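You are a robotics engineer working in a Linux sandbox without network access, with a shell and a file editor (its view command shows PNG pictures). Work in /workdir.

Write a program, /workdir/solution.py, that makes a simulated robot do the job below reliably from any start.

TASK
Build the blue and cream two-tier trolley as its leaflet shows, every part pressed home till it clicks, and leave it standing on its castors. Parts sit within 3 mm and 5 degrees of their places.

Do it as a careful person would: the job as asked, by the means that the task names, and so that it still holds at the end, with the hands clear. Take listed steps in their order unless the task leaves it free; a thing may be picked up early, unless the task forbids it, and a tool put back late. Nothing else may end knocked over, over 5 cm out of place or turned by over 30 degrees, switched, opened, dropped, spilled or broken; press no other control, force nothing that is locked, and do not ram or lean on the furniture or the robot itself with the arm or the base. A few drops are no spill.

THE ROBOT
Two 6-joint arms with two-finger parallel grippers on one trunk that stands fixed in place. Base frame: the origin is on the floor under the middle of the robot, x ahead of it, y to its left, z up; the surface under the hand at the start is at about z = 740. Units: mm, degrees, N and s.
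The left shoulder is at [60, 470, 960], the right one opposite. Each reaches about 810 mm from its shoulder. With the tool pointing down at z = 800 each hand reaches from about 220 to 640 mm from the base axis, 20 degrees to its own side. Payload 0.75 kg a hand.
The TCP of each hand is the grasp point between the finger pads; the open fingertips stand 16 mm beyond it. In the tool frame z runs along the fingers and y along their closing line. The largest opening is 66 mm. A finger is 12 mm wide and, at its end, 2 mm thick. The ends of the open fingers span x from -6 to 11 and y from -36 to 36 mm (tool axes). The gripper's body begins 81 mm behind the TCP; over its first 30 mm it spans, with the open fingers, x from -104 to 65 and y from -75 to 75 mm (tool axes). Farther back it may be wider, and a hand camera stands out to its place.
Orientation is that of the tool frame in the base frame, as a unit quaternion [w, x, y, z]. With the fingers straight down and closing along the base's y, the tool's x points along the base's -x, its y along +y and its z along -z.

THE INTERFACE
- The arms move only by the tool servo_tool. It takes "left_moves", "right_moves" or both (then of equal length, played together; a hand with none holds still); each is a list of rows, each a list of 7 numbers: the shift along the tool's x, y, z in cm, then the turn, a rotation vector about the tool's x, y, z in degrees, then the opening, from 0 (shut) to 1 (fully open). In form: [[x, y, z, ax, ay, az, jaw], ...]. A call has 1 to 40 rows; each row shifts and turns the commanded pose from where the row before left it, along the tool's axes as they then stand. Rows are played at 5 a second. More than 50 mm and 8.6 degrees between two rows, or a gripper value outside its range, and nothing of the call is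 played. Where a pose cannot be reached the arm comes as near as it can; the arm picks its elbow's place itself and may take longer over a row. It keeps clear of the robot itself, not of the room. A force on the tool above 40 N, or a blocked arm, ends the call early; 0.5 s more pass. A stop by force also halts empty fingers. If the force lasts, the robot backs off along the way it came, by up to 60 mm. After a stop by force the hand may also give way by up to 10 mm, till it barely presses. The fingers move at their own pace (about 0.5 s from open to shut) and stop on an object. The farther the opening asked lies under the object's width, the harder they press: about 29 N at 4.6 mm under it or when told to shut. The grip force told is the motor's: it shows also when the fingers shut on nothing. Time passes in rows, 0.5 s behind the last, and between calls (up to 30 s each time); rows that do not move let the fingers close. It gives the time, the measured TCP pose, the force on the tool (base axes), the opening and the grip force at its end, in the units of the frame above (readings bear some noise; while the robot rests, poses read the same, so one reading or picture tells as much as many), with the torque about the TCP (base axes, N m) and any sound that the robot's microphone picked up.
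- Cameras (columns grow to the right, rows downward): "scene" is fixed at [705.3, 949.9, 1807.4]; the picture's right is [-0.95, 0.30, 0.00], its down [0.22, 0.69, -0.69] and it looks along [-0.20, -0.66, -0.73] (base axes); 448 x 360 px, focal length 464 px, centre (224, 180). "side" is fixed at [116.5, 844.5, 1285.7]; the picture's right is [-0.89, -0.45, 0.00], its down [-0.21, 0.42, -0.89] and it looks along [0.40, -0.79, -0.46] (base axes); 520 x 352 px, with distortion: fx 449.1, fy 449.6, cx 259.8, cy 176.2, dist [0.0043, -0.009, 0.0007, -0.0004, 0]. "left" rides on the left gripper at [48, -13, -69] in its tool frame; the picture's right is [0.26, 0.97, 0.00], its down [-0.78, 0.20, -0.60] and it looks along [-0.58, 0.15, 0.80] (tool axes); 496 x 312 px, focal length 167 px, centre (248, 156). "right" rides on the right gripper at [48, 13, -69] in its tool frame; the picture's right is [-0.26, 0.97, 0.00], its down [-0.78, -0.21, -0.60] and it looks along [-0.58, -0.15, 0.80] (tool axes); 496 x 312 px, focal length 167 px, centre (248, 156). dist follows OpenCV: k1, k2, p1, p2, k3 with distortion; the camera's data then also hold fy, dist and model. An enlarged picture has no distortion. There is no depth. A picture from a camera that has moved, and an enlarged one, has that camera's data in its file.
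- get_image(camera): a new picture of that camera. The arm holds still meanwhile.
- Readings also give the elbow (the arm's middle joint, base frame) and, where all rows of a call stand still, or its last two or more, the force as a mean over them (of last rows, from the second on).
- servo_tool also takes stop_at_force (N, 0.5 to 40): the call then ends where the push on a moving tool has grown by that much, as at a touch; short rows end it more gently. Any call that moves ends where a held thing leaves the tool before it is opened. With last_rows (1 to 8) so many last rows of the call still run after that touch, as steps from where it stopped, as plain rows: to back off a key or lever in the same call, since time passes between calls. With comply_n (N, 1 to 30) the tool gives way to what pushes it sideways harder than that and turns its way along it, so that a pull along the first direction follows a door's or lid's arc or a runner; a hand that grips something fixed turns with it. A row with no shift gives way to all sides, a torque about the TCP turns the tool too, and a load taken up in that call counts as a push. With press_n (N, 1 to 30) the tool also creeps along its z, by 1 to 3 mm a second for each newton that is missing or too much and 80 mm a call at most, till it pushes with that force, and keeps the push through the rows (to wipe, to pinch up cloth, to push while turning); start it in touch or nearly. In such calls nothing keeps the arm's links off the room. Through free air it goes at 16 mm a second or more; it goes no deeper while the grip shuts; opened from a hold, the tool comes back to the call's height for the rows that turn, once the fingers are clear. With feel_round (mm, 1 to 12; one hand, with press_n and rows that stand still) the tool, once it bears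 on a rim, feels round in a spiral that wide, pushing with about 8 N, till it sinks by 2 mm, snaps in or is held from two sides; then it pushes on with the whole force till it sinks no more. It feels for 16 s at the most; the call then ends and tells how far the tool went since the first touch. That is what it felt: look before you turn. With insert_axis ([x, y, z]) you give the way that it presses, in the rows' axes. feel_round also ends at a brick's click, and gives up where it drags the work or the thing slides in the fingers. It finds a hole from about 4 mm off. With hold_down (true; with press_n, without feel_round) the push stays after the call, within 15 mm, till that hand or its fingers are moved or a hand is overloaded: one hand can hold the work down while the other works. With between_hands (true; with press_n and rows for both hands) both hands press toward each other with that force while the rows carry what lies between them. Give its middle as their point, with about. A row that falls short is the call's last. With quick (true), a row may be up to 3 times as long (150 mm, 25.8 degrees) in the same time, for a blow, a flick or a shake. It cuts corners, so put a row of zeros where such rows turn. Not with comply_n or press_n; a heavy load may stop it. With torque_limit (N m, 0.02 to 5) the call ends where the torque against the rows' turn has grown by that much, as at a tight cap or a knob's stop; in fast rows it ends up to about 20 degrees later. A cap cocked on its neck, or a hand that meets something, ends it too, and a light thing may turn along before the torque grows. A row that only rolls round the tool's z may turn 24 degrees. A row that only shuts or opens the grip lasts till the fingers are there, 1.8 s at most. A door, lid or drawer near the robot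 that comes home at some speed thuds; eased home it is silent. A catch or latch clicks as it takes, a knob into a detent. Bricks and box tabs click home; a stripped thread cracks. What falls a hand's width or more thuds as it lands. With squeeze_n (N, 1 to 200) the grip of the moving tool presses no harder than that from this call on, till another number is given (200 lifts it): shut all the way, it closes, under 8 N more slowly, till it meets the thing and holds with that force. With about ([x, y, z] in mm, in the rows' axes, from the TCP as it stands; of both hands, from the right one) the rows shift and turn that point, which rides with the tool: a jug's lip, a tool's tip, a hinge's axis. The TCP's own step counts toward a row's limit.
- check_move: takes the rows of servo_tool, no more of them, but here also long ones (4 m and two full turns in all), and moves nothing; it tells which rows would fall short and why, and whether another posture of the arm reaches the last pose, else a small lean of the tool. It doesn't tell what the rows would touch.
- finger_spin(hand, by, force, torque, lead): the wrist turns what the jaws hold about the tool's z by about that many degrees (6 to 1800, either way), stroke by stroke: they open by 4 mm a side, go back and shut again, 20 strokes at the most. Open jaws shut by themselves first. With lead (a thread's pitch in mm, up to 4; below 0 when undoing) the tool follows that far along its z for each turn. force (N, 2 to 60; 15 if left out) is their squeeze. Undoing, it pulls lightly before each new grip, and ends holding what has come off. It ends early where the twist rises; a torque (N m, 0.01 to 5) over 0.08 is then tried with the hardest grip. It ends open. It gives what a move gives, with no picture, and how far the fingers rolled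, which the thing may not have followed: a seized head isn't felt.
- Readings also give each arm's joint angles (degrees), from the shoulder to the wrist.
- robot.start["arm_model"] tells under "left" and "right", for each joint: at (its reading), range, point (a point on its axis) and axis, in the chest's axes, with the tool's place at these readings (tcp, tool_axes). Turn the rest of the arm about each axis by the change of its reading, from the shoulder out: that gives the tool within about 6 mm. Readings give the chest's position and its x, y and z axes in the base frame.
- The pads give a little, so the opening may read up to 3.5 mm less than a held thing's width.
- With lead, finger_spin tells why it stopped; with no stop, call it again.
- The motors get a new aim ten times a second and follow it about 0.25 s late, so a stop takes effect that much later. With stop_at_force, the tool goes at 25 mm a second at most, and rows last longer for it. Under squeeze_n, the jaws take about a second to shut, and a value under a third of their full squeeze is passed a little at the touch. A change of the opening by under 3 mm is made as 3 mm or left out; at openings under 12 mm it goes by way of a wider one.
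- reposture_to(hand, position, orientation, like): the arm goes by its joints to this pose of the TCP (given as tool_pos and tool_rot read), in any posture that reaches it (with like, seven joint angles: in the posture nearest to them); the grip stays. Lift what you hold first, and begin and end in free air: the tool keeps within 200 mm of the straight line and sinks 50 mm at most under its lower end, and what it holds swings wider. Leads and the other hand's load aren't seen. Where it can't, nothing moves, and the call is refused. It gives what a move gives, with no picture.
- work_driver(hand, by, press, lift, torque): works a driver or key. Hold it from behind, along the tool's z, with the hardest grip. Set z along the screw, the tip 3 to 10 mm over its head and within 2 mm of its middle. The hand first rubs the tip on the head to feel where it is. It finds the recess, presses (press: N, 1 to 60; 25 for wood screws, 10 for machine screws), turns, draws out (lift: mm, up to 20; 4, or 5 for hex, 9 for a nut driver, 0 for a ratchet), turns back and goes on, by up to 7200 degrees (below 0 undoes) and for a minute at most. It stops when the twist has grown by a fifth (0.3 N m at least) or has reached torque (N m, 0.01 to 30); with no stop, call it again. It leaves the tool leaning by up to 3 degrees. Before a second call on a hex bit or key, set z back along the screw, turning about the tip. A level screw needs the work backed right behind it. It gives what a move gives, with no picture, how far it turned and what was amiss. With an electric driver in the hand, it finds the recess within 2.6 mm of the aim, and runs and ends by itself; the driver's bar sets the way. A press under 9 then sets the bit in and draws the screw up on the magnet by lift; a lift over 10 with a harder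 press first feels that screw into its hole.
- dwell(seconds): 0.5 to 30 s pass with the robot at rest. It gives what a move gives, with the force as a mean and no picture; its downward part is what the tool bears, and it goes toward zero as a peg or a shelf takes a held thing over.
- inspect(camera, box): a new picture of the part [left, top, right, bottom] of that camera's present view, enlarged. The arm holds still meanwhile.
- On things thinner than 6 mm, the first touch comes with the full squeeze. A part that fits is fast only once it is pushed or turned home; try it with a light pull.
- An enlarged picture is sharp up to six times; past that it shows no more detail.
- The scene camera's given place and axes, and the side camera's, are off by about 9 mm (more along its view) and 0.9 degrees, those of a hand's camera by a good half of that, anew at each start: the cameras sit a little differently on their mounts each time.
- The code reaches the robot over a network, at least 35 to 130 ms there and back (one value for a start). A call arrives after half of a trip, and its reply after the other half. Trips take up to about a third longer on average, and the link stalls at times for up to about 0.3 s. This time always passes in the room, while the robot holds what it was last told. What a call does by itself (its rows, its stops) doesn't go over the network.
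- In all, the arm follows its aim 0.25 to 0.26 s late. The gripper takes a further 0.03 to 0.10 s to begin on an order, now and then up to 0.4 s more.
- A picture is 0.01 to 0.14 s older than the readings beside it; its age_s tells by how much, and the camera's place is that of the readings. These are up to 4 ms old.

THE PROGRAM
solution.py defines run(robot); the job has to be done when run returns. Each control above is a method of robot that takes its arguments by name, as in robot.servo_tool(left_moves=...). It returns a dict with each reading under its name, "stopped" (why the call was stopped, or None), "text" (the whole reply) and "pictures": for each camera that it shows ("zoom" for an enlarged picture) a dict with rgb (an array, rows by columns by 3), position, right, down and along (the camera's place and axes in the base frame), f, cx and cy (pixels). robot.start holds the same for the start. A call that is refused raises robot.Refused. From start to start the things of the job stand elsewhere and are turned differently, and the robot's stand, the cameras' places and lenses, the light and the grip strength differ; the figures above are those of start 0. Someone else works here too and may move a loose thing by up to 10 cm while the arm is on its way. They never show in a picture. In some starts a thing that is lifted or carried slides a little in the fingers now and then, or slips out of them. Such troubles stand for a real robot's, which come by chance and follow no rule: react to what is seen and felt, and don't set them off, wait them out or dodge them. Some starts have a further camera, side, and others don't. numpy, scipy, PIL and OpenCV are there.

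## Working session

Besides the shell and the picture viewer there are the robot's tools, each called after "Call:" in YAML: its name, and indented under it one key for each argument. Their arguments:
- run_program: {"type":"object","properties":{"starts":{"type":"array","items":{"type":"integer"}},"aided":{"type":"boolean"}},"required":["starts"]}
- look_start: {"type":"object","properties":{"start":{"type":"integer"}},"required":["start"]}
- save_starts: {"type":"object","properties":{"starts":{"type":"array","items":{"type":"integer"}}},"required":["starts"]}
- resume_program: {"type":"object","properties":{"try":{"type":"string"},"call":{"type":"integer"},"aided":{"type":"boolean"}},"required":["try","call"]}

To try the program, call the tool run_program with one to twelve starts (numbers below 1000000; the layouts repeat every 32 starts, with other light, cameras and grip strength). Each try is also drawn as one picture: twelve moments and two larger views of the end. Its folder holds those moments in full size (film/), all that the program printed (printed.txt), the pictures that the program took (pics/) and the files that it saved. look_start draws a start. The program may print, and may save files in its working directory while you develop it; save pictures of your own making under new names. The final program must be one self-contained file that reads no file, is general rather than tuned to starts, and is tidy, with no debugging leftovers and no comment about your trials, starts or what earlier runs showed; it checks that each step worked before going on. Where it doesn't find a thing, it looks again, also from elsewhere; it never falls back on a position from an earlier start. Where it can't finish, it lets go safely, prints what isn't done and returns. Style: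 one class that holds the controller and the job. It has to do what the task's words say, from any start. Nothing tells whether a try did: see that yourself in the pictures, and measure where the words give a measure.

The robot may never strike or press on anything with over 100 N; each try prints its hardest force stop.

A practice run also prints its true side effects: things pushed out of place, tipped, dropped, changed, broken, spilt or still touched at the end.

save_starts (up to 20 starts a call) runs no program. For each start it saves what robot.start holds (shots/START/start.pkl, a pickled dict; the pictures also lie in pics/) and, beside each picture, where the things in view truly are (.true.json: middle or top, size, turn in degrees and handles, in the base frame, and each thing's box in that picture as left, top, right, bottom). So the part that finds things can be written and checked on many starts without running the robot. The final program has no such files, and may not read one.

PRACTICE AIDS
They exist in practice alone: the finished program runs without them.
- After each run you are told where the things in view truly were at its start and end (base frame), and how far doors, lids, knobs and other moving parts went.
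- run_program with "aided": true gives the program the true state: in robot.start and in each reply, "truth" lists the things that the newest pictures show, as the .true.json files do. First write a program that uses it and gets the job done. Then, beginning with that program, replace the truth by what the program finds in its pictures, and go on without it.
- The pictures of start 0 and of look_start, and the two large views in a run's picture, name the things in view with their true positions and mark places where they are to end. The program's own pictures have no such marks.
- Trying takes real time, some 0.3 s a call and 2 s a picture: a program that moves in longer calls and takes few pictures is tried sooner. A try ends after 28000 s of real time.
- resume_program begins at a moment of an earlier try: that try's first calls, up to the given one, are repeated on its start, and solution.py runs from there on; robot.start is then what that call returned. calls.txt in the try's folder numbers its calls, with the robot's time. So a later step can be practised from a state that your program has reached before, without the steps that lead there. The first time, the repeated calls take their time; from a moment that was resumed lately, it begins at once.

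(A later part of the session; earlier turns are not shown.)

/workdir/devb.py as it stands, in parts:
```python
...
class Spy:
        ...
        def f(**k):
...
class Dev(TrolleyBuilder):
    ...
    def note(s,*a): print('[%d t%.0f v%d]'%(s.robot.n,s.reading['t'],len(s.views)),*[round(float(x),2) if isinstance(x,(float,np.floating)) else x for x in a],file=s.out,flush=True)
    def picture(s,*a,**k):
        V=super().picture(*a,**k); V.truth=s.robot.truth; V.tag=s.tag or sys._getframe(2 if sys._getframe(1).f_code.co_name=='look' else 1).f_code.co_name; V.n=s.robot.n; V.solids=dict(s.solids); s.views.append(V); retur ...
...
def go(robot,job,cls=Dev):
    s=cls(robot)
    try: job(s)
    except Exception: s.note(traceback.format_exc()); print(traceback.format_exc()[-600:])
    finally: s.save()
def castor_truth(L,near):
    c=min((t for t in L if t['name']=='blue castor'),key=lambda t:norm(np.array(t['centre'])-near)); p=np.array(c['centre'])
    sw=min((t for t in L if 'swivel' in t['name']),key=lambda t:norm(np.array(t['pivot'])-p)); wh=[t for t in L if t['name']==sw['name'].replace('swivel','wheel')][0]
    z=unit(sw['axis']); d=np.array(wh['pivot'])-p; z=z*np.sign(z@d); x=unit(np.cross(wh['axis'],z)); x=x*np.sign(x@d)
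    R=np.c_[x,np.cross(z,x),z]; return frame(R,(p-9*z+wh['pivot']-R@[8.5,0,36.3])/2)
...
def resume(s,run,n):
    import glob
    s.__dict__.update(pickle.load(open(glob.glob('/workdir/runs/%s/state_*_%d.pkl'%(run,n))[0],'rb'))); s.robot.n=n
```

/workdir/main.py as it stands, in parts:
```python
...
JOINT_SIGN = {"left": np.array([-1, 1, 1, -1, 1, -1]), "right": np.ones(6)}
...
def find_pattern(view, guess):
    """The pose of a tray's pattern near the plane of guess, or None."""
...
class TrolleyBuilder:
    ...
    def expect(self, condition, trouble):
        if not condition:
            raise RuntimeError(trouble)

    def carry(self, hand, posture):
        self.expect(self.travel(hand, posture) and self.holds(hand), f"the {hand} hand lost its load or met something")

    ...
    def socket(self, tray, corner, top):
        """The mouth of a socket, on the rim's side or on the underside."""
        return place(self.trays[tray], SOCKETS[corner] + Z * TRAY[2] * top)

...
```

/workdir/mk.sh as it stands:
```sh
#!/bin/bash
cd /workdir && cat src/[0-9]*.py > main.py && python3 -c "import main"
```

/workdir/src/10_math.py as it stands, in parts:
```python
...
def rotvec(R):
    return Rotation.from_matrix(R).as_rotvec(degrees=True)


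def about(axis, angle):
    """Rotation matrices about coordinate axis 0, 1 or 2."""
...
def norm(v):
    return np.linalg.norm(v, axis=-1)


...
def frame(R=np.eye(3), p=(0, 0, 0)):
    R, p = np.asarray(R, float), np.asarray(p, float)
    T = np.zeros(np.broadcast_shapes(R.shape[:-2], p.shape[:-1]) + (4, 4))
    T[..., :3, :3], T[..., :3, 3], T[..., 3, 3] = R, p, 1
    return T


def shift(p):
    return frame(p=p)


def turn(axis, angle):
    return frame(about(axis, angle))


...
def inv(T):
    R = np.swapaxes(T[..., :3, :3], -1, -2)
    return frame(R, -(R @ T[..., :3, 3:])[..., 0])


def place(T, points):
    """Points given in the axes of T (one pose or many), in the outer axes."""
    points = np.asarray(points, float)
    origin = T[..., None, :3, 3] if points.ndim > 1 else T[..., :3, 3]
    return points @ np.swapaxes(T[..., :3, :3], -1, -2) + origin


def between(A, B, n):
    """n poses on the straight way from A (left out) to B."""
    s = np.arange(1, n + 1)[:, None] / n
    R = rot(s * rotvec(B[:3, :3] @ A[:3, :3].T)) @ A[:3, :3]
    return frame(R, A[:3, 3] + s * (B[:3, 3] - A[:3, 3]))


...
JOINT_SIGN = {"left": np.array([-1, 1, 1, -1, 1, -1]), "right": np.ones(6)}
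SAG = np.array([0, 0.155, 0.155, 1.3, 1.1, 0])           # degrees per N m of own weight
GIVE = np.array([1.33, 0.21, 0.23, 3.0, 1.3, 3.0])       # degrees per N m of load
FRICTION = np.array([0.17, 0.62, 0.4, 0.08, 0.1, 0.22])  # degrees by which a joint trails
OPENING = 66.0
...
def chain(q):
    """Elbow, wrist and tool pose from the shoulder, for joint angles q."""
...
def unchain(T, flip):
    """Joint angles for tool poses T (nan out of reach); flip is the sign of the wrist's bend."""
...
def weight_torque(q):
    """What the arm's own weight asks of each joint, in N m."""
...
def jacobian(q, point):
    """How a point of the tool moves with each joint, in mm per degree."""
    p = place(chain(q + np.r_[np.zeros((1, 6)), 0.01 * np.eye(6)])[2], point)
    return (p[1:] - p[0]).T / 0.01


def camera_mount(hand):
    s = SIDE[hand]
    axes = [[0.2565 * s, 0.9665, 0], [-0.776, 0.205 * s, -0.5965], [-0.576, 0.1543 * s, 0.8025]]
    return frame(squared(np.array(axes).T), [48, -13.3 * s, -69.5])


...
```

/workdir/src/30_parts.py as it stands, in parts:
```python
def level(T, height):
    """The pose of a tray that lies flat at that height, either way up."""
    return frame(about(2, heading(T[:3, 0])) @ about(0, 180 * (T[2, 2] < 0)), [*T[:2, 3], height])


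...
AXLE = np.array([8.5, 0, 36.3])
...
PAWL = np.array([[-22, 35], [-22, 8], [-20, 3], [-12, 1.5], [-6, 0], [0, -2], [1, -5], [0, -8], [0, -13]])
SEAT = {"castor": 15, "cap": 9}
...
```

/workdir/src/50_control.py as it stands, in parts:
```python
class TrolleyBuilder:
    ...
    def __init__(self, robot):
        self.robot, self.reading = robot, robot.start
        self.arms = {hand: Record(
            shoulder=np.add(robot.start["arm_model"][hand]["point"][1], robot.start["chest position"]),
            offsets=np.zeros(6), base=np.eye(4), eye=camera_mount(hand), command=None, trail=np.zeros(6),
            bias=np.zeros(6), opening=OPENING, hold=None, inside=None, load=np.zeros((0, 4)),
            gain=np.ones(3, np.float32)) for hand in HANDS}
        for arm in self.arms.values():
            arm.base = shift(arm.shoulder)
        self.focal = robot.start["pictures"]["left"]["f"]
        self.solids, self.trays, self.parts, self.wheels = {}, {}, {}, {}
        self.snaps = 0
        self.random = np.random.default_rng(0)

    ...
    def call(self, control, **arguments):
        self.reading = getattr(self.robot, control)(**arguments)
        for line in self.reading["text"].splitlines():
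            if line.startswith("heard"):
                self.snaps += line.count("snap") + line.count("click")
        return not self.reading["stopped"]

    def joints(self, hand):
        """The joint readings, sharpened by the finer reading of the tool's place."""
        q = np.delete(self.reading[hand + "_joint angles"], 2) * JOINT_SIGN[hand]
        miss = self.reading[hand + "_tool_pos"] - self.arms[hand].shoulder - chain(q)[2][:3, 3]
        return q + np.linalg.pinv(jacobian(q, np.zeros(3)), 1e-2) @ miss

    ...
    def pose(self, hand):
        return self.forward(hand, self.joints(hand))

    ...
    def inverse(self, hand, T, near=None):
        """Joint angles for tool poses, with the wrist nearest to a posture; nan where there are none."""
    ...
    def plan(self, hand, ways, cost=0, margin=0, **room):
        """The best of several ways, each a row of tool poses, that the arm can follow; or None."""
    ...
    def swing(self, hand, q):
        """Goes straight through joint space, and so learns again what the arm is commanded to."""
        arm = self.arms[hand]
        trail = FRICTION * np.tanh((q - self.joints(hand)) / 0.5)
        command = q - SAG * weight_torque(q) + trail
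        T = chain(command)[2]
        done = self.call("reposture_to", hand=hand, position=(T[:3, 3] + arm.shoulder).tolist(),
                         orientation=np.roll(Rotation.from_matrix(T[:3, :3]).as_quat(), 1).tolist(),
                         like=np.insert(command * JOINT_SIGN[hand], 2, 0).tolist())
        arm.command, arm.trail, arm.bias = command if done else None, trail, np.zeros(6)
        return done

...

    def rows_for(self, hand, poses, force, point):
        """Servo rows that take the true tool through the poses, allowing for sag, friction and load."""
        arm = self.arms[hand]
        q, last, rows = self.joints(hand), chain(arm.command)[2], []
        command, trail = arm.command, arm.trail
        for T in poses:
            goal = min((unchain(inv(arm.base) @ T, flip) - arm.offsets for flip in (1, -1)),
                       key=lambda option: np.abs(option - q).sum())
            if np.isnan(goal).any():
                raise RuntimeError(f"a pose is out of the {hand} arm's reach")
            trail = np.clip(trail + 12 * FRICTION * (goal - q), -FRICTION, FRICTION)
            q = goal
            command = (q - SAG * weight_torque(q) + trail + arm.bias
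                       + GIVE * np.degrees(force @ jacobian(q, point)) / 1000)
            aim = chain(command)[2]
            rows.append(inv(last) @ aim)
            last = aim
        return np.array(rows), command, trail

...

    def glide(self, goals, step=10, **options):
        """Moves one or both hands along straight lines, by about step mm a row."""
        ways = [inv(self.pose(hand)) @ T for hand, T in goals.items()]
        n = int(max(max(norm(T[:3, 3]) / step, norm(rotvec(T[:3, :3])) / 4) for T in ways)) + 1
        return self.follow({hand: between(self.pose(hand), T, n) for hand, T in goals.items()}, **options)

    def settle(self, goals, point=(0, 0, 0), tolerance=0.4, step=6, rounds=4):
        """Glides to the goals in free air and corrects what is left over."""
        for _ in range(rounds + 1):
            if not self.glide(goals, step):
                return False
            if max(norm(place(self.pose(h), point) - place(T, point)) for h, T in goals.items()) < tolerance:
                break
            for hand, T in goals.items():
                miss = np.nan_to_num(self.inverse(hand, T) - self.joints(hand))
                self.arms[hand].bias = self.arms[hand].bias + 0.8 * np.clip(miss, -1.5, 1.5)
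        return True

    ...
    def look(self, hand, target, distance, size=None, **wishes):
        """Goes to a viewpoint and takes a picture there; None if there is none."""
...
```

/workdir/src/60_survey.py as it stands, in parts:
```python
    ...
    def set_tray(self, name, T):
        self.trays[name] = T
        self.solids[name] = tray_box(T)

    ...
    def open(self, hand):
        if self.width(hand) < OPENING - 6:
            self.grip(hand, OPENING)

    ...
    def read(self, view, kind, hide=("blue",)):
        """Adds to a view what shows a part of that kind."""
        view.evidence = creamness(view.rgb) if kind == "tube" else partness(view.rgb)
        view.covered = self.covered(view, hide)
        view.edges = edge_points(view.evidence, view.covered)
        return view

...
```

```bash
cd /workdir; python3 - <<'E'
p='/workdir/src/10_math.py'; s=open(p).read()
s=s.replace("SAG = np.array([0, 0.155, 0.155, 1.3, 1.1, 0])  ","SAG = np.array([0, 0.158, 0.17, 1.3, 1.1, 0])   ")
s=s.replace("FRICTION = np.array([0.17, 0.62, 0.4, 0.08, 0.1, 0.22])  # degrees by which a joint trails",
"""FRICTION = np.array([0.24, 0.23, 0.35, 0.1, 0.05, 0.22])  # degrees by which a joint trails,
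DRAG = np.array([0, 0.06, 0, 0, 0, 0])                    # and how many more per N m
STILL = np.array([0.015, 0.015, 0.025, 0.1, 0.06, 0.1])   # steps too small to turn a joint round for""")
s=s.replace('''def camera_mount(hand):''','''def command_for(q, sense, force=np.zeros(3), point=np.zeros(3)):
    """What the joints must be told so that, moving in that sense, they reach q and press with a force."""
    weight, load = weight_torque(q), np.degrees(force @ jacobian(q, point)) / 1000
    return q - SAG * weight + GIVE * load + sense * (FRICTION + DRAG * np.abs(load - weight))


def camera_mount(hand):''')
open(p,'w').write(s)
p='/workdir/src/50_control.py'; s=open(p).read()
s=s.replace("command=None, trail=np.zeros(6),\n            bias=np.zeros(6),","command=None, sense=np.ones(6),\n            bias=np.zeros((2, 6)),")
s=s.replace('''        trail = FRICTION * np.tanh((q - self.joints(hand)) / 0.5)
        command = q - SAG * weight_torque(q) + trail
''','''        sense = np.tanh((q - self.joints(hand)) / 0.3)
        command = command_for(q, sense)
''')
s=s.replace("arm.command, arm.trail, arm.bias = command if done else None, trail, np.zeros(6)","arm.command, arm.sense, arm.bias = command if done else None, sense, np.zeros((2, 6))")
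a=s.index("    def rows_for"); b=s.index("    def glide")
s=s[:a]+'''    def commands(self, hand, poses, force, point):
        """Two commands for each pose: one that takes up the joints' friction, and one that leads there."""
        arm = self.arms[hand]
        q, sense, result = self.joints(hand), arm.sense, []
        for T in poses:
            goal = min((unchain(inv(arm.base) @ T, flip) - arm.offsets for flip in (1, -1)),
                       key=lambda option: np.abs(option - q).sum())
            self.expect(not np.isnan(goal).any(), f"a pose is out of the {hand} arm's reach")
            turned = np.where(np.abs(goal - q) > STILL, np.sign(goal - q), sense)
            before, after = (command_for(goal, s, force, point) + np.where(s > 0, *arm.bias) for s in (sense, turned))
            result += [(result[-1] if result else arm.command) + after - before, after]
            q, sense = goal, turned
        return np.array([arm.command] + result), sense

    def follow(self, paths, forces=None, point=(0, 0, 0), **options):
        """Plays equally long lists of poses for one or both hands. False if the call was stopped."""
        for hand in paths:
            if self.arms[hand].command is None:
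                self.swing(hand, self.joints(hand))
        plans = {hand: self.commands(hand, poses, (forces or {}).get(hand, np.zeros(3)), point)
                 for hand, poses in paths.items()}
        q = np.array([plan[0] for plan in plans.values()])
        needed = np.r_[True, (np.abs(np.diff(q, axis=1))[..., :3] > 0.1).any((0, 2))] | (np.arange(q.shape[1]) % 2 == 0)
        aims = chain(q[:, needed])[2]
        steps = inv(aims[:, :-1]) @ aims[:, 1:]
        turns = norm(rotvec(steps[..., :3, :3].reshape(-1, 3, 3))).reshape(steps.shape[:2])
        parts = np.maximum(turns / 5, norm(steps[..., :3, 3]) / 25).max(0).astype(int) + 1
        rows = {}
        for hand, moves in zip(paths, steps):
            pieces = [np.r_[[np.eye(4)], between(np.eye(4), move, n)] for move, n in zip(moves, parts)]
            moves = np.concatenate([inv(p[:-1]) @ p[1:] for p in pieces] + [[np.eye(4)] * 2])
            rows[hand] = np.c_[moves[:, :3, 3] / 10, rotvec(moves[:, :3, :3]),
                               np.full(len(moves), self.arms[hand].opening / OPENING)].tolist()
        for first in range(0, parts.sum() + 2, 40):
            if not self.call("servo_tool", **{h + "_moves": rows[h][first:first + 40] for h in paths}, **options):
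                for hand in paths:
                    self.arms[hand].command = None
                return False
        for hand, (commands, sense) in plans.items():
            self.arms[hand].command, self.arms[hand].sense = commands[-1], sense
        return True

'''+s[b:]
s=s.replace('''                miss = np.nan_to_num(self.inverse(hand, T) - self.joints(hand))
                self.arms[hand].bias = self.arms[hand].bias + 0.8 * np.clip(miss, -1.5, 1.5)
''','''                arm, miss = self.arms[hand], np.nan_to_num(self.inverse(hand, T) - self.joints(hand))
                arm.bias = arm.bias + 0.8 * np.clip(miss, -1, 1) * [arm.sense > 0, arm.sense <= 0]
''')
open(p,'w').write(s)
p='/workdir/src/30_parts.py'; s=open(p).read()
import re
s=re.sub(r"PAWL = .*\n","PAWL = np.array([[-7, 35], [-7, 6], [-8.2, 2], [-13, -0.3], [-16.4, -0.5], [-15, -4.5], [-11.5, -5.5], [-5.6, -8.5],\n                 [-2, -12], [0, -13]])\n",s)
open(p,'w').write(s)
E
./mk.sh
cat > solution.py <<'E'
import sys; sys.path.insert(0,'/workdir')
from devb import *
def job(s):
    resume(s,'016_start0',166)
    for a in s.arms.values(): a.sense=np.sign(a.trail); a.bias=np.zeros((2,6))
    corner=sorted(range(4),key=lambda c:(np.round(s.socket('blue',c,0)[1],-2),-s.socket('blue',c,0)[0]))[0]
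    hand='right'; arm=s.arms[hand]; axle=arm.inside[:3,3]
    path = np.r_[np.insert(PAWL, 1, 0, 1), [-Z * SEAT["castor"]]] + AXLE
    mouth=s.socket('blue',corner,0); P=frame(about(2,210),mouth)@shift(path)@turn(1,25)@inv(arm.inside)
    s.carry(hand,s.inverse(hand,P[0])); s.look('left',s.trays['blue'][:3,3]+[0,40,0],230); s.tag='w'
    for off in ([0,0,0],[3,0,0],[-2,0,0],[5,0,0],[0,2,0],[0,-2,0],[0,0,1.5],[0,0,-1.5],[0,3.5,0],[0,-3.5,0]):
        V=s.picture('left'); f=find_pattern(V,s.trays['blue']); s.set_tray('blue',level(f.T,774))
        mouth=s.socket('blue',corner,0)
        P=frame(about(2,210),mouth)@shift(path+off)@turn(1,25)@inv(arm.inside); n=s.robot.n
        err=lambda T:(place(s.pose(hand),axle)-place(T,axle))@about(2,210)
        s.settle({hand:P[1]},axle); e=[s.robot.n-n,err(P[1])]
        for seg in (P[2:5],P[5:6],P[6:-1]):
            s.follow({hand:seg}); e.append(err(seg[-1]))
        V=s.picture('left')
        try: e.append(castor_truth(V.truth,mouth)[:3,2]@about(2,210))
        except Exception: pass
        s.note(off,mouth[:2],*e)
        s.glide({hand:shift(Z*30)@s.pose(hand)},5)
def run(robot): go(robot,job)
E
```

```text
(no output)
```

Call:
resume_program:
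  try: "016_start0"
  call: 166
  aided: true

```text
start 0: the program ran to its end; ended at 314 s after 84 calls; force stops 0; side effects: trolley castor3 wheel is still touched; picture: runs/018_start0/film.png
truly, at the start (base frame, mm): blue trolley tray middle [500.0, 10.0, 757.0], turned -90.0 degrees; blue castor middle [653.0, 357.0, 749.0], turned -80.0 degrees; blue castor middle [557.0, 454.0, 749.0], turned -161.0 degrees; blue castor middle [470.0, 187.0, 749.0], turned -168.0 degrees; blue castor middle [366.0, 138.0, 749.0], turned -135.0 degrees; cream tube middle [520.0, 388.0, 762.0], turned -90.0 degrees; cream tube middle [520.0, 343.0, 762.0], turned -90.0 degrees; cream tube middle [520.0, 298.0, 762.0], turned -90.0 degrees; cream tube middle [520.0, 253.0, 762.0], turned -90.0 degrees; cream trolley tray middle [480.0, -361.0, 757.0], turned -6.0 degrees; blue end cap middle [575.0, 190.0, 749.0], turned 80.0 degrees; blue end cap middle [374.0, 17.0, 749.0], turned -43.0 degrees; blue end cap middle [395.0, -175.0, 749.0], turned 48.0 degrees; blue end cap middle [269.0, -2.0, 749.0], turned 119.0 degrees; fourth blue castor swivel middle [382.0, 154.0, 755.0], turned to 0.3 degrees (shut 0.0, open 360.0); fourth blue castor wheel middle [386.0, 158.0, 756.0], turned to -2.8 degrees (shut 0.0, open 360.0)
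truly, at the end (base frame, mm): 
truly, parts that move: fourth blue castor swivel turns from 0 (shut) to 360 (open) degrees: 0.3 at the start, -0 to 33 on the way, 33 at the end; fourth blue castor wheel turns from 0 (shut) to 360 (open) degrees: -2.8 at the start, -116.1 to -2.8 on the way, -56.3 at the end
^^^^^^^^^^^^^^
  File "/workdir/main.py", line 753, in follow
    plans = {hand: self.commands(hand, poses, (forces or {}).get(hand, np.zeros(3)), point)
                   ~~~~~~~~~~~~~^^^^^^^^^^^^^^^^^^^^^^^^^^^^^^^^^^^^^^^^^^^^^^^^^^^^^^^^^^^
  File "/workdir/main.py", line 741, in commands
    self.expect(not np.isnan(goal).any(), f"a pose is out of the {hand} arm's reach")
    ~~~~~~~~~~~^^^^^^^^^^^^^^^^^^^^^^^^^^^^^^^^^^^^^^^^^^^^^^^^^^^^^^^^^^^^^^^^^^^^^^
  File "/workdir/main.py", line 1218, in expect
    raise RuntimeError(trouble)
RuntimeError: a pose is out of the right arm's reach
```

```bash
cd /workdir; cat runs/018*/notes.txt | cut -c1-220; head -3 runs/018*/calls.txt; tail -2 runs/018*/calls.txt
```

```text
[183 t225 v3] [0, 0, 0] [ 590.02 -129.66] 5 [0.01 0.91 0.28] [ 0.77  1.14 -1.57] [ 0.1   0.5  -0.95] [-0.48  0.24  0.65]
[196 t242 v5] [3, 0, 0] [ 611.48 -116.86] 5 [-0.05 -0.29  1.03] [ 0.87 -0.21 -0.31] [ 1.54  0.25 -0.9 ] [ 0.52 -0.25  2.74]
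[209 t260 v7] [-2, 0, 0] [ 611.47 -116.52] 5 [ 2.65 -0.09 -4.28] [ 1.05 -0.05 -0.68] [-2.61 -0.13  4.42] [-1.92  0.39  3.68] [-0.21  0.    0.98]
[221 t275 v9] [5, 0, 0] [ 611.26 -117.3 ] 4 [-0.18 -0.32 -0.01] [0.22 1.89 0.24] [ 0.6   2.3  -1.84] [1.37 2.62 0.2 ] [0.04 0.01 1.  ]
[234 t292 v11] [0, 2, 0] [ 609.22 -120.7 ] 5 [1.37 0.18 0.31] [-0.49  0.35  0.07] [ 0.75 -0.48 -0.51] [-0.7   0.08 -0.8 ]
[247 t310 v13] [0, -2, 0] [ 629.4  -111.12] 5 [ 0.96 -0.02 -1.71] [-0.2  -0.5   1.84] [1.25 0.11 1.52] [-1.7   0.73  0.17] [0.43 0.01 0.9 ]
[250 t314 v14] Traceback (most recent call last):
  File "/workdir/devb.py", line 33, in go
    try: job(s)
         ~~~^^^
  File "solution.py", line 16, in job
    s.settle({hand:P[1]},axle); e=[s.robot.n-n,err(P[1])]
    ~~~~~~~~^^^^^^^^^^^^^^^^^^
  File "/workdir/main.py", line 785, in settle
    if not self.glide(goals, step):
           ~~~~~~~~~~^^^^^^^^^^^^^
  File "/workdir/main.py", line 780, in glide
    return self.follow({hand: between(self.pose(hand), T, n) for hand, T in goals.items()}, **options)
           ~~~~~~~~~~~^^^^^^^^^^^^^^^^^^^^^^^^^^^^^^^^^^^^^^^^^^^^^^^^^^^^^^^^^^^^^^^^^^^^^^^^^^^^^^^^
  File "/workdir/main.py", line 753, in follow
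    plans = {hand: self.commands(hand, poses, (forces or {}).get(hand, np.zeros(3)), point)
                   ~~~~~~~~~~~~~^^^^^^^^^^^^^^^^^^^^^^^^^^^^^^^^^^^^^^^^^^^^^^^^^^^^^^^^^^^
  File "/workdir/main.py", line 741, in commands
    self.expect(not np.isnan(goal).any(), f"a pose is out of the {hand} arm's reach")
    ~~~~~~~~~~~^^^^^^^^^^^^^^^^^^^^^^^^^^^^^^^^^^^^^^^^^^^^^^^^^^^^^^^^^^^^^^^^^^^^^^
  File "/workdir/main.py", line 1218, in expect
    raise RuntimeError(trouble)
RuntimeError: a pose is out of the right arm's reach

[250 t314 v14] real 55 s cpu 1 s
1 1.4 s reposture_to
2 2.5 s dwell
3 2.5 s get_image
249 314.0 s dwell
250 314.1 s get_image
```

```bash
cd /workdir; cat > solution.py <<'E'
import sys; sys.path.insert(0,'/workdir')
from devb import *
def job(s):
    h='right'; arm=s.arms[h]
    def rp(c):
        T=chain(c)[2]
        s.call("reposture_to", hand=h, position=(T[:3, 3] + arm.shoulder).tolist(),orientation=np.roll(Rotation.from_matrix(T[:3, :3]).as_quat(), 1).tolist(),like=np.insert(c * JOINT_SIGN[h], 2, 0).tolist()); arm.command=c
    def sv(c):
        D=inv(chain(arm.command)[2])@chain(c)[2]; P=np.r_[[np.eye(4)],between(np.eye(4),D,2)]; M=inv(P[:-1])@P[1:]
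        s.call('servo_tool',**{h+'_moves':np.c_[M[:,:3,3]/10,rotvec(M[:,:3,:3]),np.ones(2)].tolist()+[[0]*6+[1]]*2}); arm.command=c
    for q in ([30,35,55,-10,45,10],):
        for f in (rp,sv):
            q=np.array(q,float); rp(q-3); c=q.copy()
            for d in [0]+[.15]*7+[-2]+[-.15]*7:
                c=c+d; t=s.reading['t']; f(c); m=s.joints(h); raw=np.delete(s.reading[h+'_joint angles'],2)*JOINT_SIGN[h]
                e=c-m+SAG*weight_torque(m)
                s.note(f.__name__,d,e,'tip',jacobian(m,np.zeros(3))@e,'raw',raw-m,s.reading['t']-t)
def run(robot): go(robot,job)
E
```

```text
(no output)
```

Call:
resume_program:
  try: "017_start0"
  call: 1

```text
start 0: the program ran to its end; ended at 39 s after 34 calls; force stops 0; side effects: none; picture: runs/019_start0/film.png
truly, at the start (base frame, mm): blue trolley tray middle [500.0, 10.0, 757.0], turned -90.0 degrees; blue castor middle [653.0, 357.0, 749.0], turned -80.0 degrees; blue castor middle [557.0, 454.0, 749.0], turned -161.0 degrees; blue castor middle [470.0, 187.0, 749.0], turned -168.0 degrees; blue castor middle [366.0, 138.0, 749.0], turned -135.0 degrees; cream tube middle [520.0, 388.0, 762.0], turned -90.0 degrees; cream tube middle [520.0, 343.0, 762.0], turned -90.0 degrees; cream tube middle [520.0, 298.0, 762.0], turned -90.0 degrees; cream tube middle [520.0, 253.0, 762.0], turned -90.0 degrees; cream trolley tray middle [480.0, -361.0, 757.0], turned -6.0 degrees; blue end cap middle [575.0, 190.0, 749.0], turned 80.0 degrees; blue end cap middle [374.0, 17.0, 749.0], turned -43.0 degrees; blue end cap middle [395.0, -175.0, 749.0], turned 48.0 degrees; blue end cap middle [269.0, -2.0, 749.0], turned 119.0 degrees; fourth blue castor swivel middle [382.0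, 154.0, 755.0], turned to 0.3 degrees (shut 0.0, open 360.0); fourth blue castor wheel middle [386.0, 158.0, 756.0], turned to -2.8 degrees (shut 0.0, open 360.0)
truly, at the end (base frame, mm): blue trolley tray middle [500.0, 10.0, 757.0], turned -90.0 degrees; blue castor middle [653.0, 357.0, 749.0], turned -80.0 degrees; blue castor middle [557.0, 454.0, 749.0], turned -161.0 degrees; blue castor middle [470.0, 187.0, 749.0], turned -168.0 degrees; blue castor middle [366.0, 138.0, 749.0], turned -135.0 degrees; cream tube middle [520.0, 388.0, 762.0], turned -90.0 degrees; cream tube middle [520.0, 343.0, 762.0], turned -90.0 degrees; cream tube middle [520.0, 298.0, 762.0], turned -90.0 degrees; cream tube middle [520.0, 253.0, 762.0], turned -90.0 degrees; cream trolley tray middle [480.0, -361.0, 757.0], turned -6.0 degrees; blue end cap middle [575.0, 190.0, 749.0], turned 80.0 degrees; blue end cap middle [374.0, 17.0, 749.0], turned -43.0 degrees; blue end cap middle [395.0, -175.0, 749.0], turned 48.0 degrees; blue end cap middle [269.0, -2.0, 749.0], turned 119.0 degrees; castor block middle [345.0, 320.0, 751.0], turned -90.0 degrees; second blue castor swivel middle [577.0, 462.0, 755.0], turned to 0.3 degrees (shut 0.0, open 360.0)
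truly, parts that move: fourth blue castor swivel turns from 0 (shut) to 360 (open) degrees: 0.3 at the start, 0.3 to 0.3 on the way, 0.3 at the end; fourth blue castor wheel turns from 0 (shut) to 360 (open) degrees: -2.8 at the start, -2.8 to -2.8 on the way, -2.8 at the end; second blue castor swivel turns from 0 (shut) to 360 (open) degrees: 0.3 at the start, 0.3 to 0.3 on the way, 0.3 at the end
```

```bash
cd /workdir; cat runs/019*/notes.txt | cut -d']' -f2- | cut -c1-220
```

```text
 rp 0 [-0.09  0.86  0.49  0.19  0.43  0.6 ] tip [ -0.81  -1.32 -14.8 ] raw [ 0.01 -0.05  0.03  0.    0.04  0.  ] 0.9
 rp 0.15 [0.06 0.93 0.26 0.54 0.49 0.15] tip [ -1.66   1.14 -14.16] raw [ 0.01 -0.03  0.05  0.    0.05  0.  ] 0.8
 rp 0.15 [0.19 0.95 0.21 0.38 0.55 0.  ] tip [ -2.21   1.99 -14.03] raw [-0.01 -0.06  0.05 -0.    0.07  0.  ] 0.7
 rp 0.15 [0.21 0.79 0.34 0.53 0.28 0.05] tip [ -2.51   2.72 -12.5 ] raw [-0.04 -0.08  0.03 -0.01  0.05  0.  ] 0.8
 rp 0.15 [ 0.23  0.86  0.34  0.49  0.39 -0.1 ] tip [ -2.79   2.65 -13.56] raw [ 0.03 -0.06 -0.02  0.01  0.01  0.  ] 0.8
 rp 0.15 [ 0.26  0.79  0.28  0.23  0.41 -0.05] tip [ -2.62   2.34 -12.2 ] raw [ 0.01 -0.07  0.07  0.    0.08  0.  ] 0.7
 rp 0.15 [ 0.31  0.72  0.45 -0.12  0.04  0.1 ] tip [ -2.26   2.43 -11.72] raw [0.01 0.01 0.09 0.01 0.07 0.  ] 0.8
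 rp 0.15 [0.32 0.73 0.46 0.02 0.17 0.25] tip [ -2.81   2.52 -12.26] raw [-0.03 -0.03  0.05 -0.01  0.05  0.  ] 0.8
 rp -2 [-0.05 -0.78 -0.86 -0.06  0.28 -0.25] tip [ 1.08 -0.42 15.  ] raw [-0.   -0.05  0.03  0.    0.04  0.  ] 0.8
 rp -0.15 [-0.16 -0.92 -0.41 -0.    0.13 -0.2 ] tip [ 0.62 -1.8  13.63] raw [ 0.04 -0.04  0.02  0.01  0.03  0.  ] 0.7
 rp -0.15 [-0.22 -0.96 -0.35 -0.15 -0.12 -0.25] tip [ 1.39 -2.56 14.17] raw [ 0.03 -0.02  0.04  0.01  0.04  0.  ] 0.8
 rp -0.15 [-0.3  -0.74 -0.41  0.19  0.44 -0.3 ] tip [ 0.55 -3.39 10.55] raw [ 0.   -0.05  0.03  0.    0.04  0.  ] 0.8
 rp -0.15 [-0.29 -0.85 -0.09 -0.06 -0.26 -0.15] tip [ 1.28 -3.16 11.3 ] raw [-0.04 -0.01  0.09 -0.    0.09  0.  ] 0.8
 rp -0.15 [-0.22 -0.93 -0.3  -0.21  0.05 -0.2 ] tip [ 0.8  -3.06 13.06] raw [-0.02 -0.04  0.04 -0.    0.04  0.  ] 0.7
 rp -0.15 [-0.26 -1.    0.02 -0.16 -0.22 -0.05] tip [ 0.65 -3.38 12.14] raw [-0.01 -0.06  0.   -0.    0.02  0.  ] 0.8
 rp -0.15 [-0.33 -1.04 -0.06 -0.01 -0.11  0.  ] tip [ 0.71 -4.   12.92] raw [-0.03 -0.05  0.07 -0.    0.08  0.  ] 0.8
 sv 0 [-0.28  0.69  0.38  0.49  0.51 -0.4 ] tip [ -0.25  -2.74 -12.31] raw [ 0.02 -0.02  0.02  0.01  0.02  0.  ] 1.3
 sv 0.15 [-0.14  0.66  0.29  0.34  0.3  -0.25] tip [ -0.31  -1.29 -10.67] raw [ 0.01 -0.    0.08  0.    0.07  0.  ] 1.4
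 sv 0.15 [ 0.03  0.77  0.39  0.59  0.42 -0.1 ] tip [ -1.93   0.68 -13.06] raw [ 0.03 -0.05  0.03  0.01  0.04  0.  ] 1.4
 sv 0.15 [0.16 0.64 0.33 0.23 0.15 0.05] tip [ -1.74   1.7  -10.29] raw [ 0.01 -0.03  0.02  0.    0.02  0.  ] 1.4
 sv 0.15 [ 0.12  0.78  0.26  0.59  0.58 -0.2 ] tip [ -2.6    1.53 -12.57] raw [ 0.02 -0.03  0.1   0.01  0.1   0.  ] 1.3
 sv 0.15 [ 0.25  0.43  0.49 -0.27 -0.1   0.15] tip [-1.76  1.61 -8.3 ] raw [ 0.   -0.04  0.08  0.    0.08  0.  ] 1.4
 sv 0.15 [ 0.32  0.57  0.53 -0.02  0.35  0.2 ] tip [ -3.37   2.04 -11.37] raw [ 0.02 -0.05  0.07  0.01  0.08  0.  ] 1.4
 sv 0.15 [ 0.15  0.67  0.24 -0.07  0.24  0.05] tip [-1.44  0.79 -9.94] raw [-0.   -0.    0.03  0.    0.03  0.  ] 1.3
 sv -2 [-0.   -0.92 -0.04  0.15 -0.22 -0.45] tip [-0.5   0.24 11.49] raw [0.05 0.01 0.05 0.01 0.03 0.  ] 1.4
 sv -0.15 [-0.14 -1.04  0.02 -0.2  -0.24  0.1 ] tip [ 0.4  -2.11 12.62] raw [ 0.06 -0.06  0.06  0.01  0.07  0.  ] 1.4
 sv -0.15 [-0.21 -1.15 -0.05 -0.37 -0.21 -0.05] tip [ 0.9  -3.17 14.35] raw [-0.06 -0.01  0.04 -0.01  0.04  0.  ] 1.4
 sv -0.15 [-0.17 -1.13 -0.01 -0.5  -0.26  0.  ] tip [ 0.83 -3.05 14.11] raw [ 0.03 -0.05  0.03  0.01  0.04  0.  ] 1.3
 sv -0.15 [-0.13 -1.14 -0.04 -0.56 -0.    0.05] tip [ 0.13 -3.15 13.87] raw [ 0.02 -0.01  0.05  0.01  0.04  0.  ] 1.4
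 sv -0.15 [-0.27 -1.25  0.47 -0.3  -0.2   0.  ] tip [-0.31 -4.48 11.64] raw [ 0.03  0.03  0.    0.01 -0.01  0.  ] 1.4
 sv -0.15 [-0.23 -1.4   0.39 -0.35 -0.26  0.15] tip [-0.4  -4.07 14.11] raw [ 0.02 -0.06  0.08  0.01  0.08  0.  ] 1.3
 sv -0.15 [-0.23 -1.35  0.49 -0.41 -0.25  0.2 ] tip [-0.59 -4.31 12.8 ] raw [-0.03 -0.06  0.02 -0.01  0.04  0.  ] 1.4
 real 12 s cpu 0 s
```

```bash
cd /workdir; cat > solution.py <<'E'
import sys; sys.path.insert(0,'/workdir')
from devb import *
def job(s):
    h='right'; arm=s.arms[h]; q=np.array([30,25,85,-10,65,10.]); s.swing(h,q); s.call('dwell',seconds=.5)
    def test(name,rows,n=10,**k):
        Q=[]
        for i in range(n):
            s.call('servo_tool',right_moves=rows(i),**k); Q.append(s.joints(h))
        Q=np.array(Q); T=chain(Q)[2]
        s.note(name,'q sd',Q.std(0),'dq sd',np.diff(Q,axis=0).std(0),'tip sd',T[:,:3,3].std(0),'q5',Q[:,4]-Q[0,4])
    z=[0]*6+[1]
    test('zero',lambda i:[z]*3)
    test('tiny',lambda i:[[0,0,.001*(-1)**i,0,0,0,1],z,z])
    test('.2mm there/back',lambda i:[[0,0,.02,0,0,0,1],[0,0,-.02,0,0,0,1],z,z])
    test('2mm there/back',lambda i:[[0,0,.2,0,0,0,1],[0,0,-.2,0,0,0,1],z,z])
    test('30mm there/back',lambda i:[[0,0,-1.5,0,0,0,1]]*2+[z]+[[0,0,.5,0,0,0,1]]*6+[z,z])
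    test('30mm there/back force',lambda i:[[0,0,-1.5,0,0,0,1]]*2+[z]+[[0,0,.5,0,0,0,1]]*6+[z,z],stop_at_force=39)
    test('30mm there/back comply',lambda i:[[0,0,-1.5,0,0,0,1]]*2+[z]+[[0,0,.5,0,0,0,1]]*6+[z,z],comply_n=30)
    test('30mm there/back many zero',lambda i:[[0,0,-1.5,0,0,0,1]]*2+[z]+[[0,0,.5,0,0,0,1]]*6+[z]*10)
def run(robot): go(robot,job)
E
```

```text
(no output)
```

Call:
resume_program:
  try: "017_start0"
  call: 1

```text
start 0: the program ran to its end; ended at 190 s after 82 calls; force stops 0; side effects: none; picture: runs/020_start0/film.png
truly, at the start (base frame, mm): blue trolley tray middle [500.0, 10.0, 757.0], turned -90.0 degrees; blue castor middle [653.0, 357.0, 749.0], turned -80.0 degrees; blue castor middle [557.0, 454.0, 749.0], turned -161.0 degrees; blue castor middle [470.0, 187.0, 749.0], turned -168.0 degrees; blue castor middle [366.0, 138.0, 749.0], turned -135.0 degrees; cream tube middle [520.0, 388.0, 762.0], turned -90.0 degrees; cream tube middle [520.0, 343.0, 762.0], turned -90.0 degrees; cream tube middle [520.0, 298.0, 762.0], turned -90.0 degrees; cream tube middle [520.0, 253.0, 762.0], turned -90.0 degrees; cream trolley tray middle [480.0, -361.0, 757.0], turned -6.0 degrees; blue end cap middle [575.0, 190.0, 749.0], turned 80.0 degrees; blue end cap middle [374.0, 17.0, 749.0], turned -43.0 degrees; blue end cap middle [395.0, -175.0, 749.0], turned 48.0 degrees; blue end cap middle [269.0, -2.0, 749.0], turned 119.0 degrees; fourth blue castor swivel middle [382.0, 154.0, 755.0], turned to 0.3 degrees (shut 0.0, open 360.0); fourth blue castor wheel middle [386.0, 158.0, 756.0], turned to -2.8 degrees (shut 0.0, open 360.0)
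truly, at the end (base frame, mm): blue trolley tray middle [500.0, 10.0, 757.0], turned -90.0 degrees; blue castor middle [653.0, 357.0, 749.0], turned -80.0 degrees; blue castor middle [557.0, 454.0, 749.0], turned -161.0 degrees; blue castor middle [470.0, 187.0, 749.0], turned -168.0 degrees; blue castor middle [366.0, 138.0, 749.0], turned -135.0 degrees; cream tube middle [520.0, 388.0, 762.0], turned -90.0 degrees; cream tube middle [520.0, 343.0, 762.0], turned -90.0 degrees; cream tube middle [520.0, 298.0, 762.0], turned -90.0 degrees; cream tube middle [520.0, 253.0, 762.0], turned -90.0 degrees; cream trolley tray middle [480.0, -361.0, 757.0], turned -6.0 degrees; blue end cap middle [575.0, 190.0, 749.0], turned 80.0 degrees; blue end cap middle [374.0, 17.0, 749.0], turned -43.0 degrees; blue end cap middle [395.0, -175.0, 749.0], turned 48.0 degrees; blue end cap middle [269.0, -2.0, 749.0], turned 119.0 degrees; castor block middle [345.0, 320.0, 751.0], turned -90.0 degrees; second blue castor swivel middle [577.0, 462.0, 755.0], turned to 0.3 degrees (shut 0.0, open 360.0)
truly, parts that move: fourth blue castor swivel turns from 0 (shut) to 360 (open) degrees: 0.3 at the start, 0.3 to 0.3 on the way, 0.3 at the end; fourth blue castor wheel turns from 0 (shut) to 360 (open) degrees: -2.8 at the start, -2.8 to -2.8 on the way, -2.8 at the end; second blue castor swivel turns from 0 (shut) to 360 (open) degrees: 0.3 at the start, 0.3 to 0.3 on the way, 0.3 at the end
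```

```bash
cd /workdir; cat runs/020*/notes.txt | cut -d']' -f2- | cut -c1-260
```

```text
 zero q sd [0.01 0.04 0.07 0.03 0.03 0.05] dq sd [0.01 0.02 0.03 0.03 0.03 0.03] tip sd [0.28 0.21 0.66] q5 [ 0.   -0.08 -0.08 -0.07 -0.09 -0.07 -0.07 -0.07 -0.08 -0.11]
 tiny q sd [0.01 0.01 0.03 0.   0.02 0.  ] dq sd [0.01 0.01 0.01 0.   0.02 0.  ] tip sd [0.14 0.16 0.26] q5 [ 0.   -0.    0.   -0.    0.05  0.05  0.05  0.01  0.01  0.01]
 .2mm there/back q sd [0.   0.01 0.06 0.   0.08 0.05] dq sd [0.   0.01 0.02 0.   0.06 0.03] tip sd [0.16 0.09 0.28] q5 [ 0.    0.01  0.   -0.06 -0.1  -0.07 -0.08 -0.08 -0.09 -0.27]
 2mm there/back q sd [0.01 0.02 0.02 0.   0.09 0.  ] dq sd [0.01 0.02 0.02 0.   0.12 0.  ] tip sd [0.24 0.14 0.08] q5 [ 0.   -0.01  0.23  0.14  0.06  0.06  0.15  0.14 -0.05 -0.05]
 30mm there/back q sd [0.04 0.13 0.22 0.01 0.11 0.04] dq sd [0.05 0.22 0.34 0.02 0.16 0.03] tip sd [0.61 0.46 0.5 ] q5 [ 0.   -0.18 -0.32 -0.18  0.01 -0.08 -0.17 -0.14 -0.35 -0.09]
 30mm there/back force q sd [0.06 0.09 0.18 0.03 0.13 0.  ] dq sd [0.08 0.1  0.25 0.04 0.19 0.  ] tip sd [0.43 0.44 0.73] q5 [ 0.   -0.09  0.29  0.3   0.23  0.06  0.29  0.06  0.28  0.2 ]
 30mm there/back comply q sd [0.03 0.04 0.05 0.01 0.04 0.  ] dq sd [0.03 0.07 0.09 0.01 0.06 0.  ] tip sd [0.25 0.15 0.23] q5 [ 0.    0.11  0.09  0.05  0.04 -0.01  0.08  0.03  0.03 -0.01]
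 30mm there/back many zero q sd [0.08 0.08 0.19 0.03 0.12 0.  ] dq sd [0.09 0.14 0.27 0.04 0.14 0.  ] tip sd [0.56 0.62 0.48] q5 [ 0.   -0.04 -0.13  0.2   0.19  0.18  0.09  0.12  0.08 -0.11]
 real 52 s cpu 0 s
```

```bash
cd /workdir; cat > solution.py <<'E'
import sys; sys.path.insert(0,'/workdir')
from devb import *
def job(s):
    h='right'; arm=s.arms[h]
    def rp(c):
        T=chain(c)[2]
        s.call("reposture_to", hand=h, position=(T[:3, 3] + arm.shoulder).tolist(),orientation=np.roll(Rotation.from_matrix(T[:3, :3]).as_quat(), 1).tolist(),like=np.insert(c * JOINT_SIGN[h], 2, 0).tolist()); arm.command=c
    def sv(c):
        D=inv(chain(arm.command)[2])@chain(c)[2]; P=np.r_[[np.eye(4)],between(np.eye(4),D,3)]; M=inv(P[:-1])@P[1:]
        s.call('servo_tool',**{h+'_moves':np.c_[M[:,:3,3]/10,rotvec(M[:,:3,:3]),np.ones(3)].tolist()+[[0]*6+[1]]*2},comply_n=30); arm.command=c
    for q in ([30,35,55,-10,45,10],):
        for f in (sv,):
            q=np.array(q,float); rp(q-3); c=q.copy()
            for d in [0]+[.15]*6+[-2]+[-.15]*6+[2,-2,2,-2,2,-2]:
                c=c+d; t=s.reading['t']; f(c); m=s.joints(h)
                e=c-m+SAG*weight_torque(m)
                s.note(f.__name__,d,e,'tip',jacobian(m,np.zeros(3))@e,s.reading['t']-t)
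def run(robot): go(robot,job)
E
```

```text
(no output)
```

Call:
resume_program:
  try: "017_start0"
  call: 1

```text
start 0: the program ran to its end; ended at 35 s after 21 calls; force stops 0; side effects: none; picture: runs/021_start0/film.png
truly, at the start (base frame, mm): blue trolley tray middle [500.0, 10.0, 757.0], turned -90.0 degrees; blue castor middle [653.0, 357.0, 749.0], turned -80.0 degrees; blue castor middle [557.0, 454.0, 749.0], turned -161.0 degrees; blue castor middle [470.0, 187.0, 749.0], turned -168.0 degrees; blue castor middle [366.0, 138.0, 749.0], turned -135.0 degrees; cream tube middle [520.0, 388.0, 762.0], turned -90.0 degrees; cream tube middle [520.0, 343.0, 762.0], turned -90.0 degrees; cream tube middle [520.0, 298.0, 762.0], turned -90.0 degrees; cream tube middle [520.0, 253.0, 762.0], turned -90.0 degrees; cream trolley tray middle [480.0, -361.0, 757.0], turned -6.0 degrees; blue end cap middle [575.0, 190.0, 749.0], turned 80.0 degrees; blue end cap middle [374.0, 17.0, 749.0], turned -43.0 degrees; blue end cap middle [395.0, -175.0, 749.0], turned 48.0 degrees; blue end cap middle [269.0, -2.0, 749.0], turned 119.0 degrees; fourth blue castor swivel middle [382.0, 154.0, 755.0], turned to 0.3 degrees (shut 0.0, open 360.0); fourth blue castor wheel middle [386.0, 158.0, 756.0], turned to -2.8 degrees (shut 0.0, open 360.0)
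truly, at the end (base frame, mm): blue trolley tray middle [500.0, 10.0, 757.0], turned -90.0 degrees; blue castor middle [653.0, 357.0, 749.0], turned -80.0 degrees; blue castor middle [557.0, 454.0, 749.0], turned -161.0 degrees; blue castor middle [470.0, 187.0, 749.0], turned -168.0 degrees; blue castor middle [366.0, 138.0, 749.0], turned -135.0 degrees; cream tube middle [520.0, 388.0, 762.0], turned -90.0 degrees; cream tube middle [520.0, 343.0, 762.0], turned -90.0 degrees; cream tube middle [520.0, 298.0, 762.0], turned -90.0 degrees; cream tube middle [520.0, 253.0, 762.0], turned -90.0 degrees; cream trolley tray middle [480.0, -361.0, 757.0], turned -6.0 degrees; blue end cap middle [575.0, 190.0, 749.0], turned 80.0 degrees; blue end cap middle [374.0, 17.0, 749.0], turned -43.0 degrees; blue end cap middle [395.0, -175.0, 749.0], turned 48.0 degrees; blue end cap middle [269.0, -2.0, 749.0], turned 119.0 degrees; castor block middle [345.0, 320.0, 751.0], turned -90.0 degrees; second blue castor swivel middle [577.0, 462.0, 755.0], turned to 0.3 degrees (shut 0.0, open 360.0)
truly, parts that move: fourth blue castor swivel turns from 0 (shut) to 360 (open) degrees: 0.3 at the start, 0.3 to 0.3 on the way, 0.3 at the end; fourth blue castor wheel turns from 0 (shut) to 360 (open) degrees: -2.8 at the start, -2.8 to -2.8 on the way, -2.8 at the end; second blue castor swivel turns from 0 (shut) to 360 (open) degrees: 0.3 at the start, 0.3 to 0.3 on the way, 0.3 at the end
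```

```bash
cd /workdir; cat runs/021*/notes.txt | cut -d']' -f2- | cut -c1-260
```

```text
 sv 0 [0.09 0.71 0.2  0.39 0.32 0.1 ] tip [ -1.38   1.35 -10.68] 1.7
 sv 0.15 [0.23 0.68 0.31 0.03 0.16 0.15] tip [ -1.71   2.12 -10.65] 1.6
 sv 0.15 [ 0.19  0.86 -0.19  0.48  0.84 -0.2 ] tip [ -2.15   2.25 -10.73] 1.6
 sv 0.15 [ 0.31  0.61  0.01 -0.08  0.05  0.15] tip [-1.26  3.18 -7.16] 1.5
 sv 0.15 [ 0.29  0.46  0.22  0.08 -0.16  0.3 ] tip [-1.56  3.21 -6.63] 1.6
 sv 0.15 [ 0.19  0.65  0.29  0.44  0.5  -0.15] tip [ -2.84   1.83 -11.02] 1.6
 sv 0.15 [ 0.29  0.66  0.4  -0.23  0.43  0.1 ] tip [ -2.77   1.43 -11.56] 1.6
 sv -2 [-0.04 -1.02 -0.2  -0.02  0.04  0.2 ] tip [-0.39 -0.8  13.32] 1.5
 sv -0.15 [-0.17 -1.04  0.08  0.04  0.11  0.05] tip [-0.57 -2.6  11.27] 1.6
 sv -0.15 [-0.24 -0.83  0.14 -0.11  0.28  0.  ] tip [-0.38 -3.81  7.94] 1.6
 sv -0.15 [-0.17 -0.96  0.05 -0.36 -0.11  0.05] tip [ 0.28 -2.98 11.29] 1.5
 sv -0.15 [-0.12 -0.84 -0.06 -0.41  0.29  0.1 ] tip [-0.36 -3.09  9.77] 1.6
 sv -0.15 [-0.2  -0.74 -0.24 -0.25  0.4   0.05] tip [ 0.1  -3.51  9.66] 1.6
 sv -0.15 [-0.3  -0.88 -0.05  0.   -0.22  0.1 ] tip [ 0.87 -3.31 11.23] 1.5
 sv 2 [ 0.32  0.76  0.44 -0.21  0.27  0.6 ] tip [ -2.25   2.27 -12.69] 1.6
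 sv -2 [-0.12 -0.85 -0.3  -0.01 -0.04 -0.1 ] tip [ 0.18 -1.51 12.33] 1.6
 sv 2 [0.15 0.9  0.41 0.4  0.33 0.  ] tip [ -1.92   1.79 -14.58] 1.6
 sv -2 [-0.19 -0.91 -0.41 -0.1   0.07 -0.5 ] tip [ 0.61 -2.49 13.73] 1.5
 sv 2 [0.21 0.79 0.5  0.19 0.33 0.1 ] tip [ -2.33   1.88 -13.8 ] 1.6
 sv -2 [-0.2  -0.75 -0.85  0.2   0.4  -0.7 ] tip [ 0.83 -1.88 14.24] 1.5
 real 11 s cpu 0 s
```

```bash
cd /workdir; cat > solution.py <<'E'
import sys; sys.path.insert(0,'/workdir')
from devb import *
def job(s):
    h='right'; arm=s.arms[h]; q=np.array([30,35,55,-10,45,10.]); z=[0]*6+[1]
    def test(name,d,m=1,n=8,**k):
        Q=[]; d=np.array(d,float); s.swing(h,q); t=s.reading['t']
        for i in range(n+1):
            s.call('servo_tool',right_moves=[[*(-d/2),1]]*2+[z]+[[*(d/m),1]]*m+[z,z],**k); Q.append(s.joints(h))
        Q=np.array(Q)[1:]; T=chain(Q)[2]
        s.note(name,m,k,'dq sd',np.diff(Q,axis=0).std(0)/1.41,'tip',np.diff(T[:,:3,3],axis=0).std(0)/1.41,(s.reading['t']-t)/9)
    for k in ({},{'comply_n':30}):
        for m in (2,8,30):
            test('z',[0,0,3.5,0,0,0],m,**k)
        test('y',[0,2,0,0,0,0],6,**k)
        test('ry',[0,0,0,0,4,0],6,**k)
        test('rz',[0,0,0,0,0,4],6,**k)
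def run(robot): go(robot,job)
E
```

```text
(no output)
```

Call:
resume_program:
  try: "017_start0"
  call: 1

```text
start 0: the program ran to its end; ended at 391 s after 120 calls; force stops 0; side effects: none; picture: runs/022_start0/film.png
truly, at the start (base frame, mm): blue trolley tray middle [500.0, 10.0, 757.0], turned -90.0 degrees; blue castor middle [653.0, 357.0, 749.0], turned -80.0 degrees; blue castor middle [557.0, 454.0, 749.0], turned -161.0 degrees; blue castor middle [470.0, 187.0, 749.0], turned -168.0 degrees; blue castor middle [366.0, 138.0, 749.0], turned -135.0 degrees; cream tube middle [520.0, 388.0, 762.0], turned -90.0 degrees; cream tube middle [520.0, 343.0, 762.0], turned -90.0 degrees; cream tube middle [520.0, 298.0, 762.0], turned -90.0 degrees; cream tube middle [520.0, 253.0, 762.0], turned -90.0 degrees; cream trolley tray middle [480.0, -361.0, 757.0], turned -6.0 degrees; blue end cap middle [575.0, 190.0, 749.0], turned 80.0 degrees; blue end cap middle [374.0, 17.0, 749.0], turned -43.0 degrees; blue end cap middle [395.0, -175.0, 749.0], turned 48.0 degrees; blue end cap middle [269.0, -2.0, 749.0], turned 119.0 degrees; fourth blue castor swivel middle [382.0, 154.0, 755.0], turned to 0.3 degrees (shut 0.0, open 360.0); fourth blue castor wheel middle [386.0, 158.0, 756.0], turned to -2.8 degrees (shut 0.0, open 360.0)
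truly, at the end (base frame, mm): blue trolley tray middle [500.0, 10.0, 757.0], turned -90.0 degrees; blue castor middle [653.0, 357.0, 749.0], turned -80.0 degrees; blue castor middle [557.0, 454.0, 749.0], turned -161.0 degrees; blue castor middle [470.0, 187.0, 749.0], turned -168.0 degrees; blue castor middle [366.0, 138.0, 749.0], turned -135.0 degrees; cream tube middle [520.0, 388.0, 762.0], turned -90.0 degrees; cream tube middle [520.0, 343.0, 762.0], turned -90.0 degrees; cream tube middle [520.0, 298.0, 762.0], turned -90.0 degrees; cream tube middle [520.0, 253.0, 762.0], turned -90.0 degrees; cream trolley tray middle [480.0, -361.0, 757.0], turned -6.0 degrees; blue end cap middle [575.0, 190.0, 749.0], turned 80.0 degrees; blue end cap middle [374.0, 17.0, 749.0], turned -43.0 degrees; blue end cap middle [395.0, -175.0, 749.0], turned 48.0 degrees; blue end cap middle [269.0, -2.0, 749.0], turned 119.0 degrees; castor block middle [345.0, 320.0, 751.0], turned -90.0 degrees; second blue castor swivel middle [577.0, 462.0, 755.0], turned to 0.3 degrees (shut 0.0, open 360.0)
truly, parts that move: fourth blue castor swivel turns from 0 (shut) to 360 (open) degrees: 0.3 at the start, 0.3 to 0.3 on the way, 0.3 at the end; fourth blue castor wheel turns from 0 (shut) to 360 (open) degrees: -2.8 at the start, -2.8 to -2.8 on the way, -2.8 at the end; second blue castor swivel turns from 0 (shut) to 360 (open) degrees: 0.3 at the start, 0.3 to 0.3 on the way, 0.3 at the end
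```

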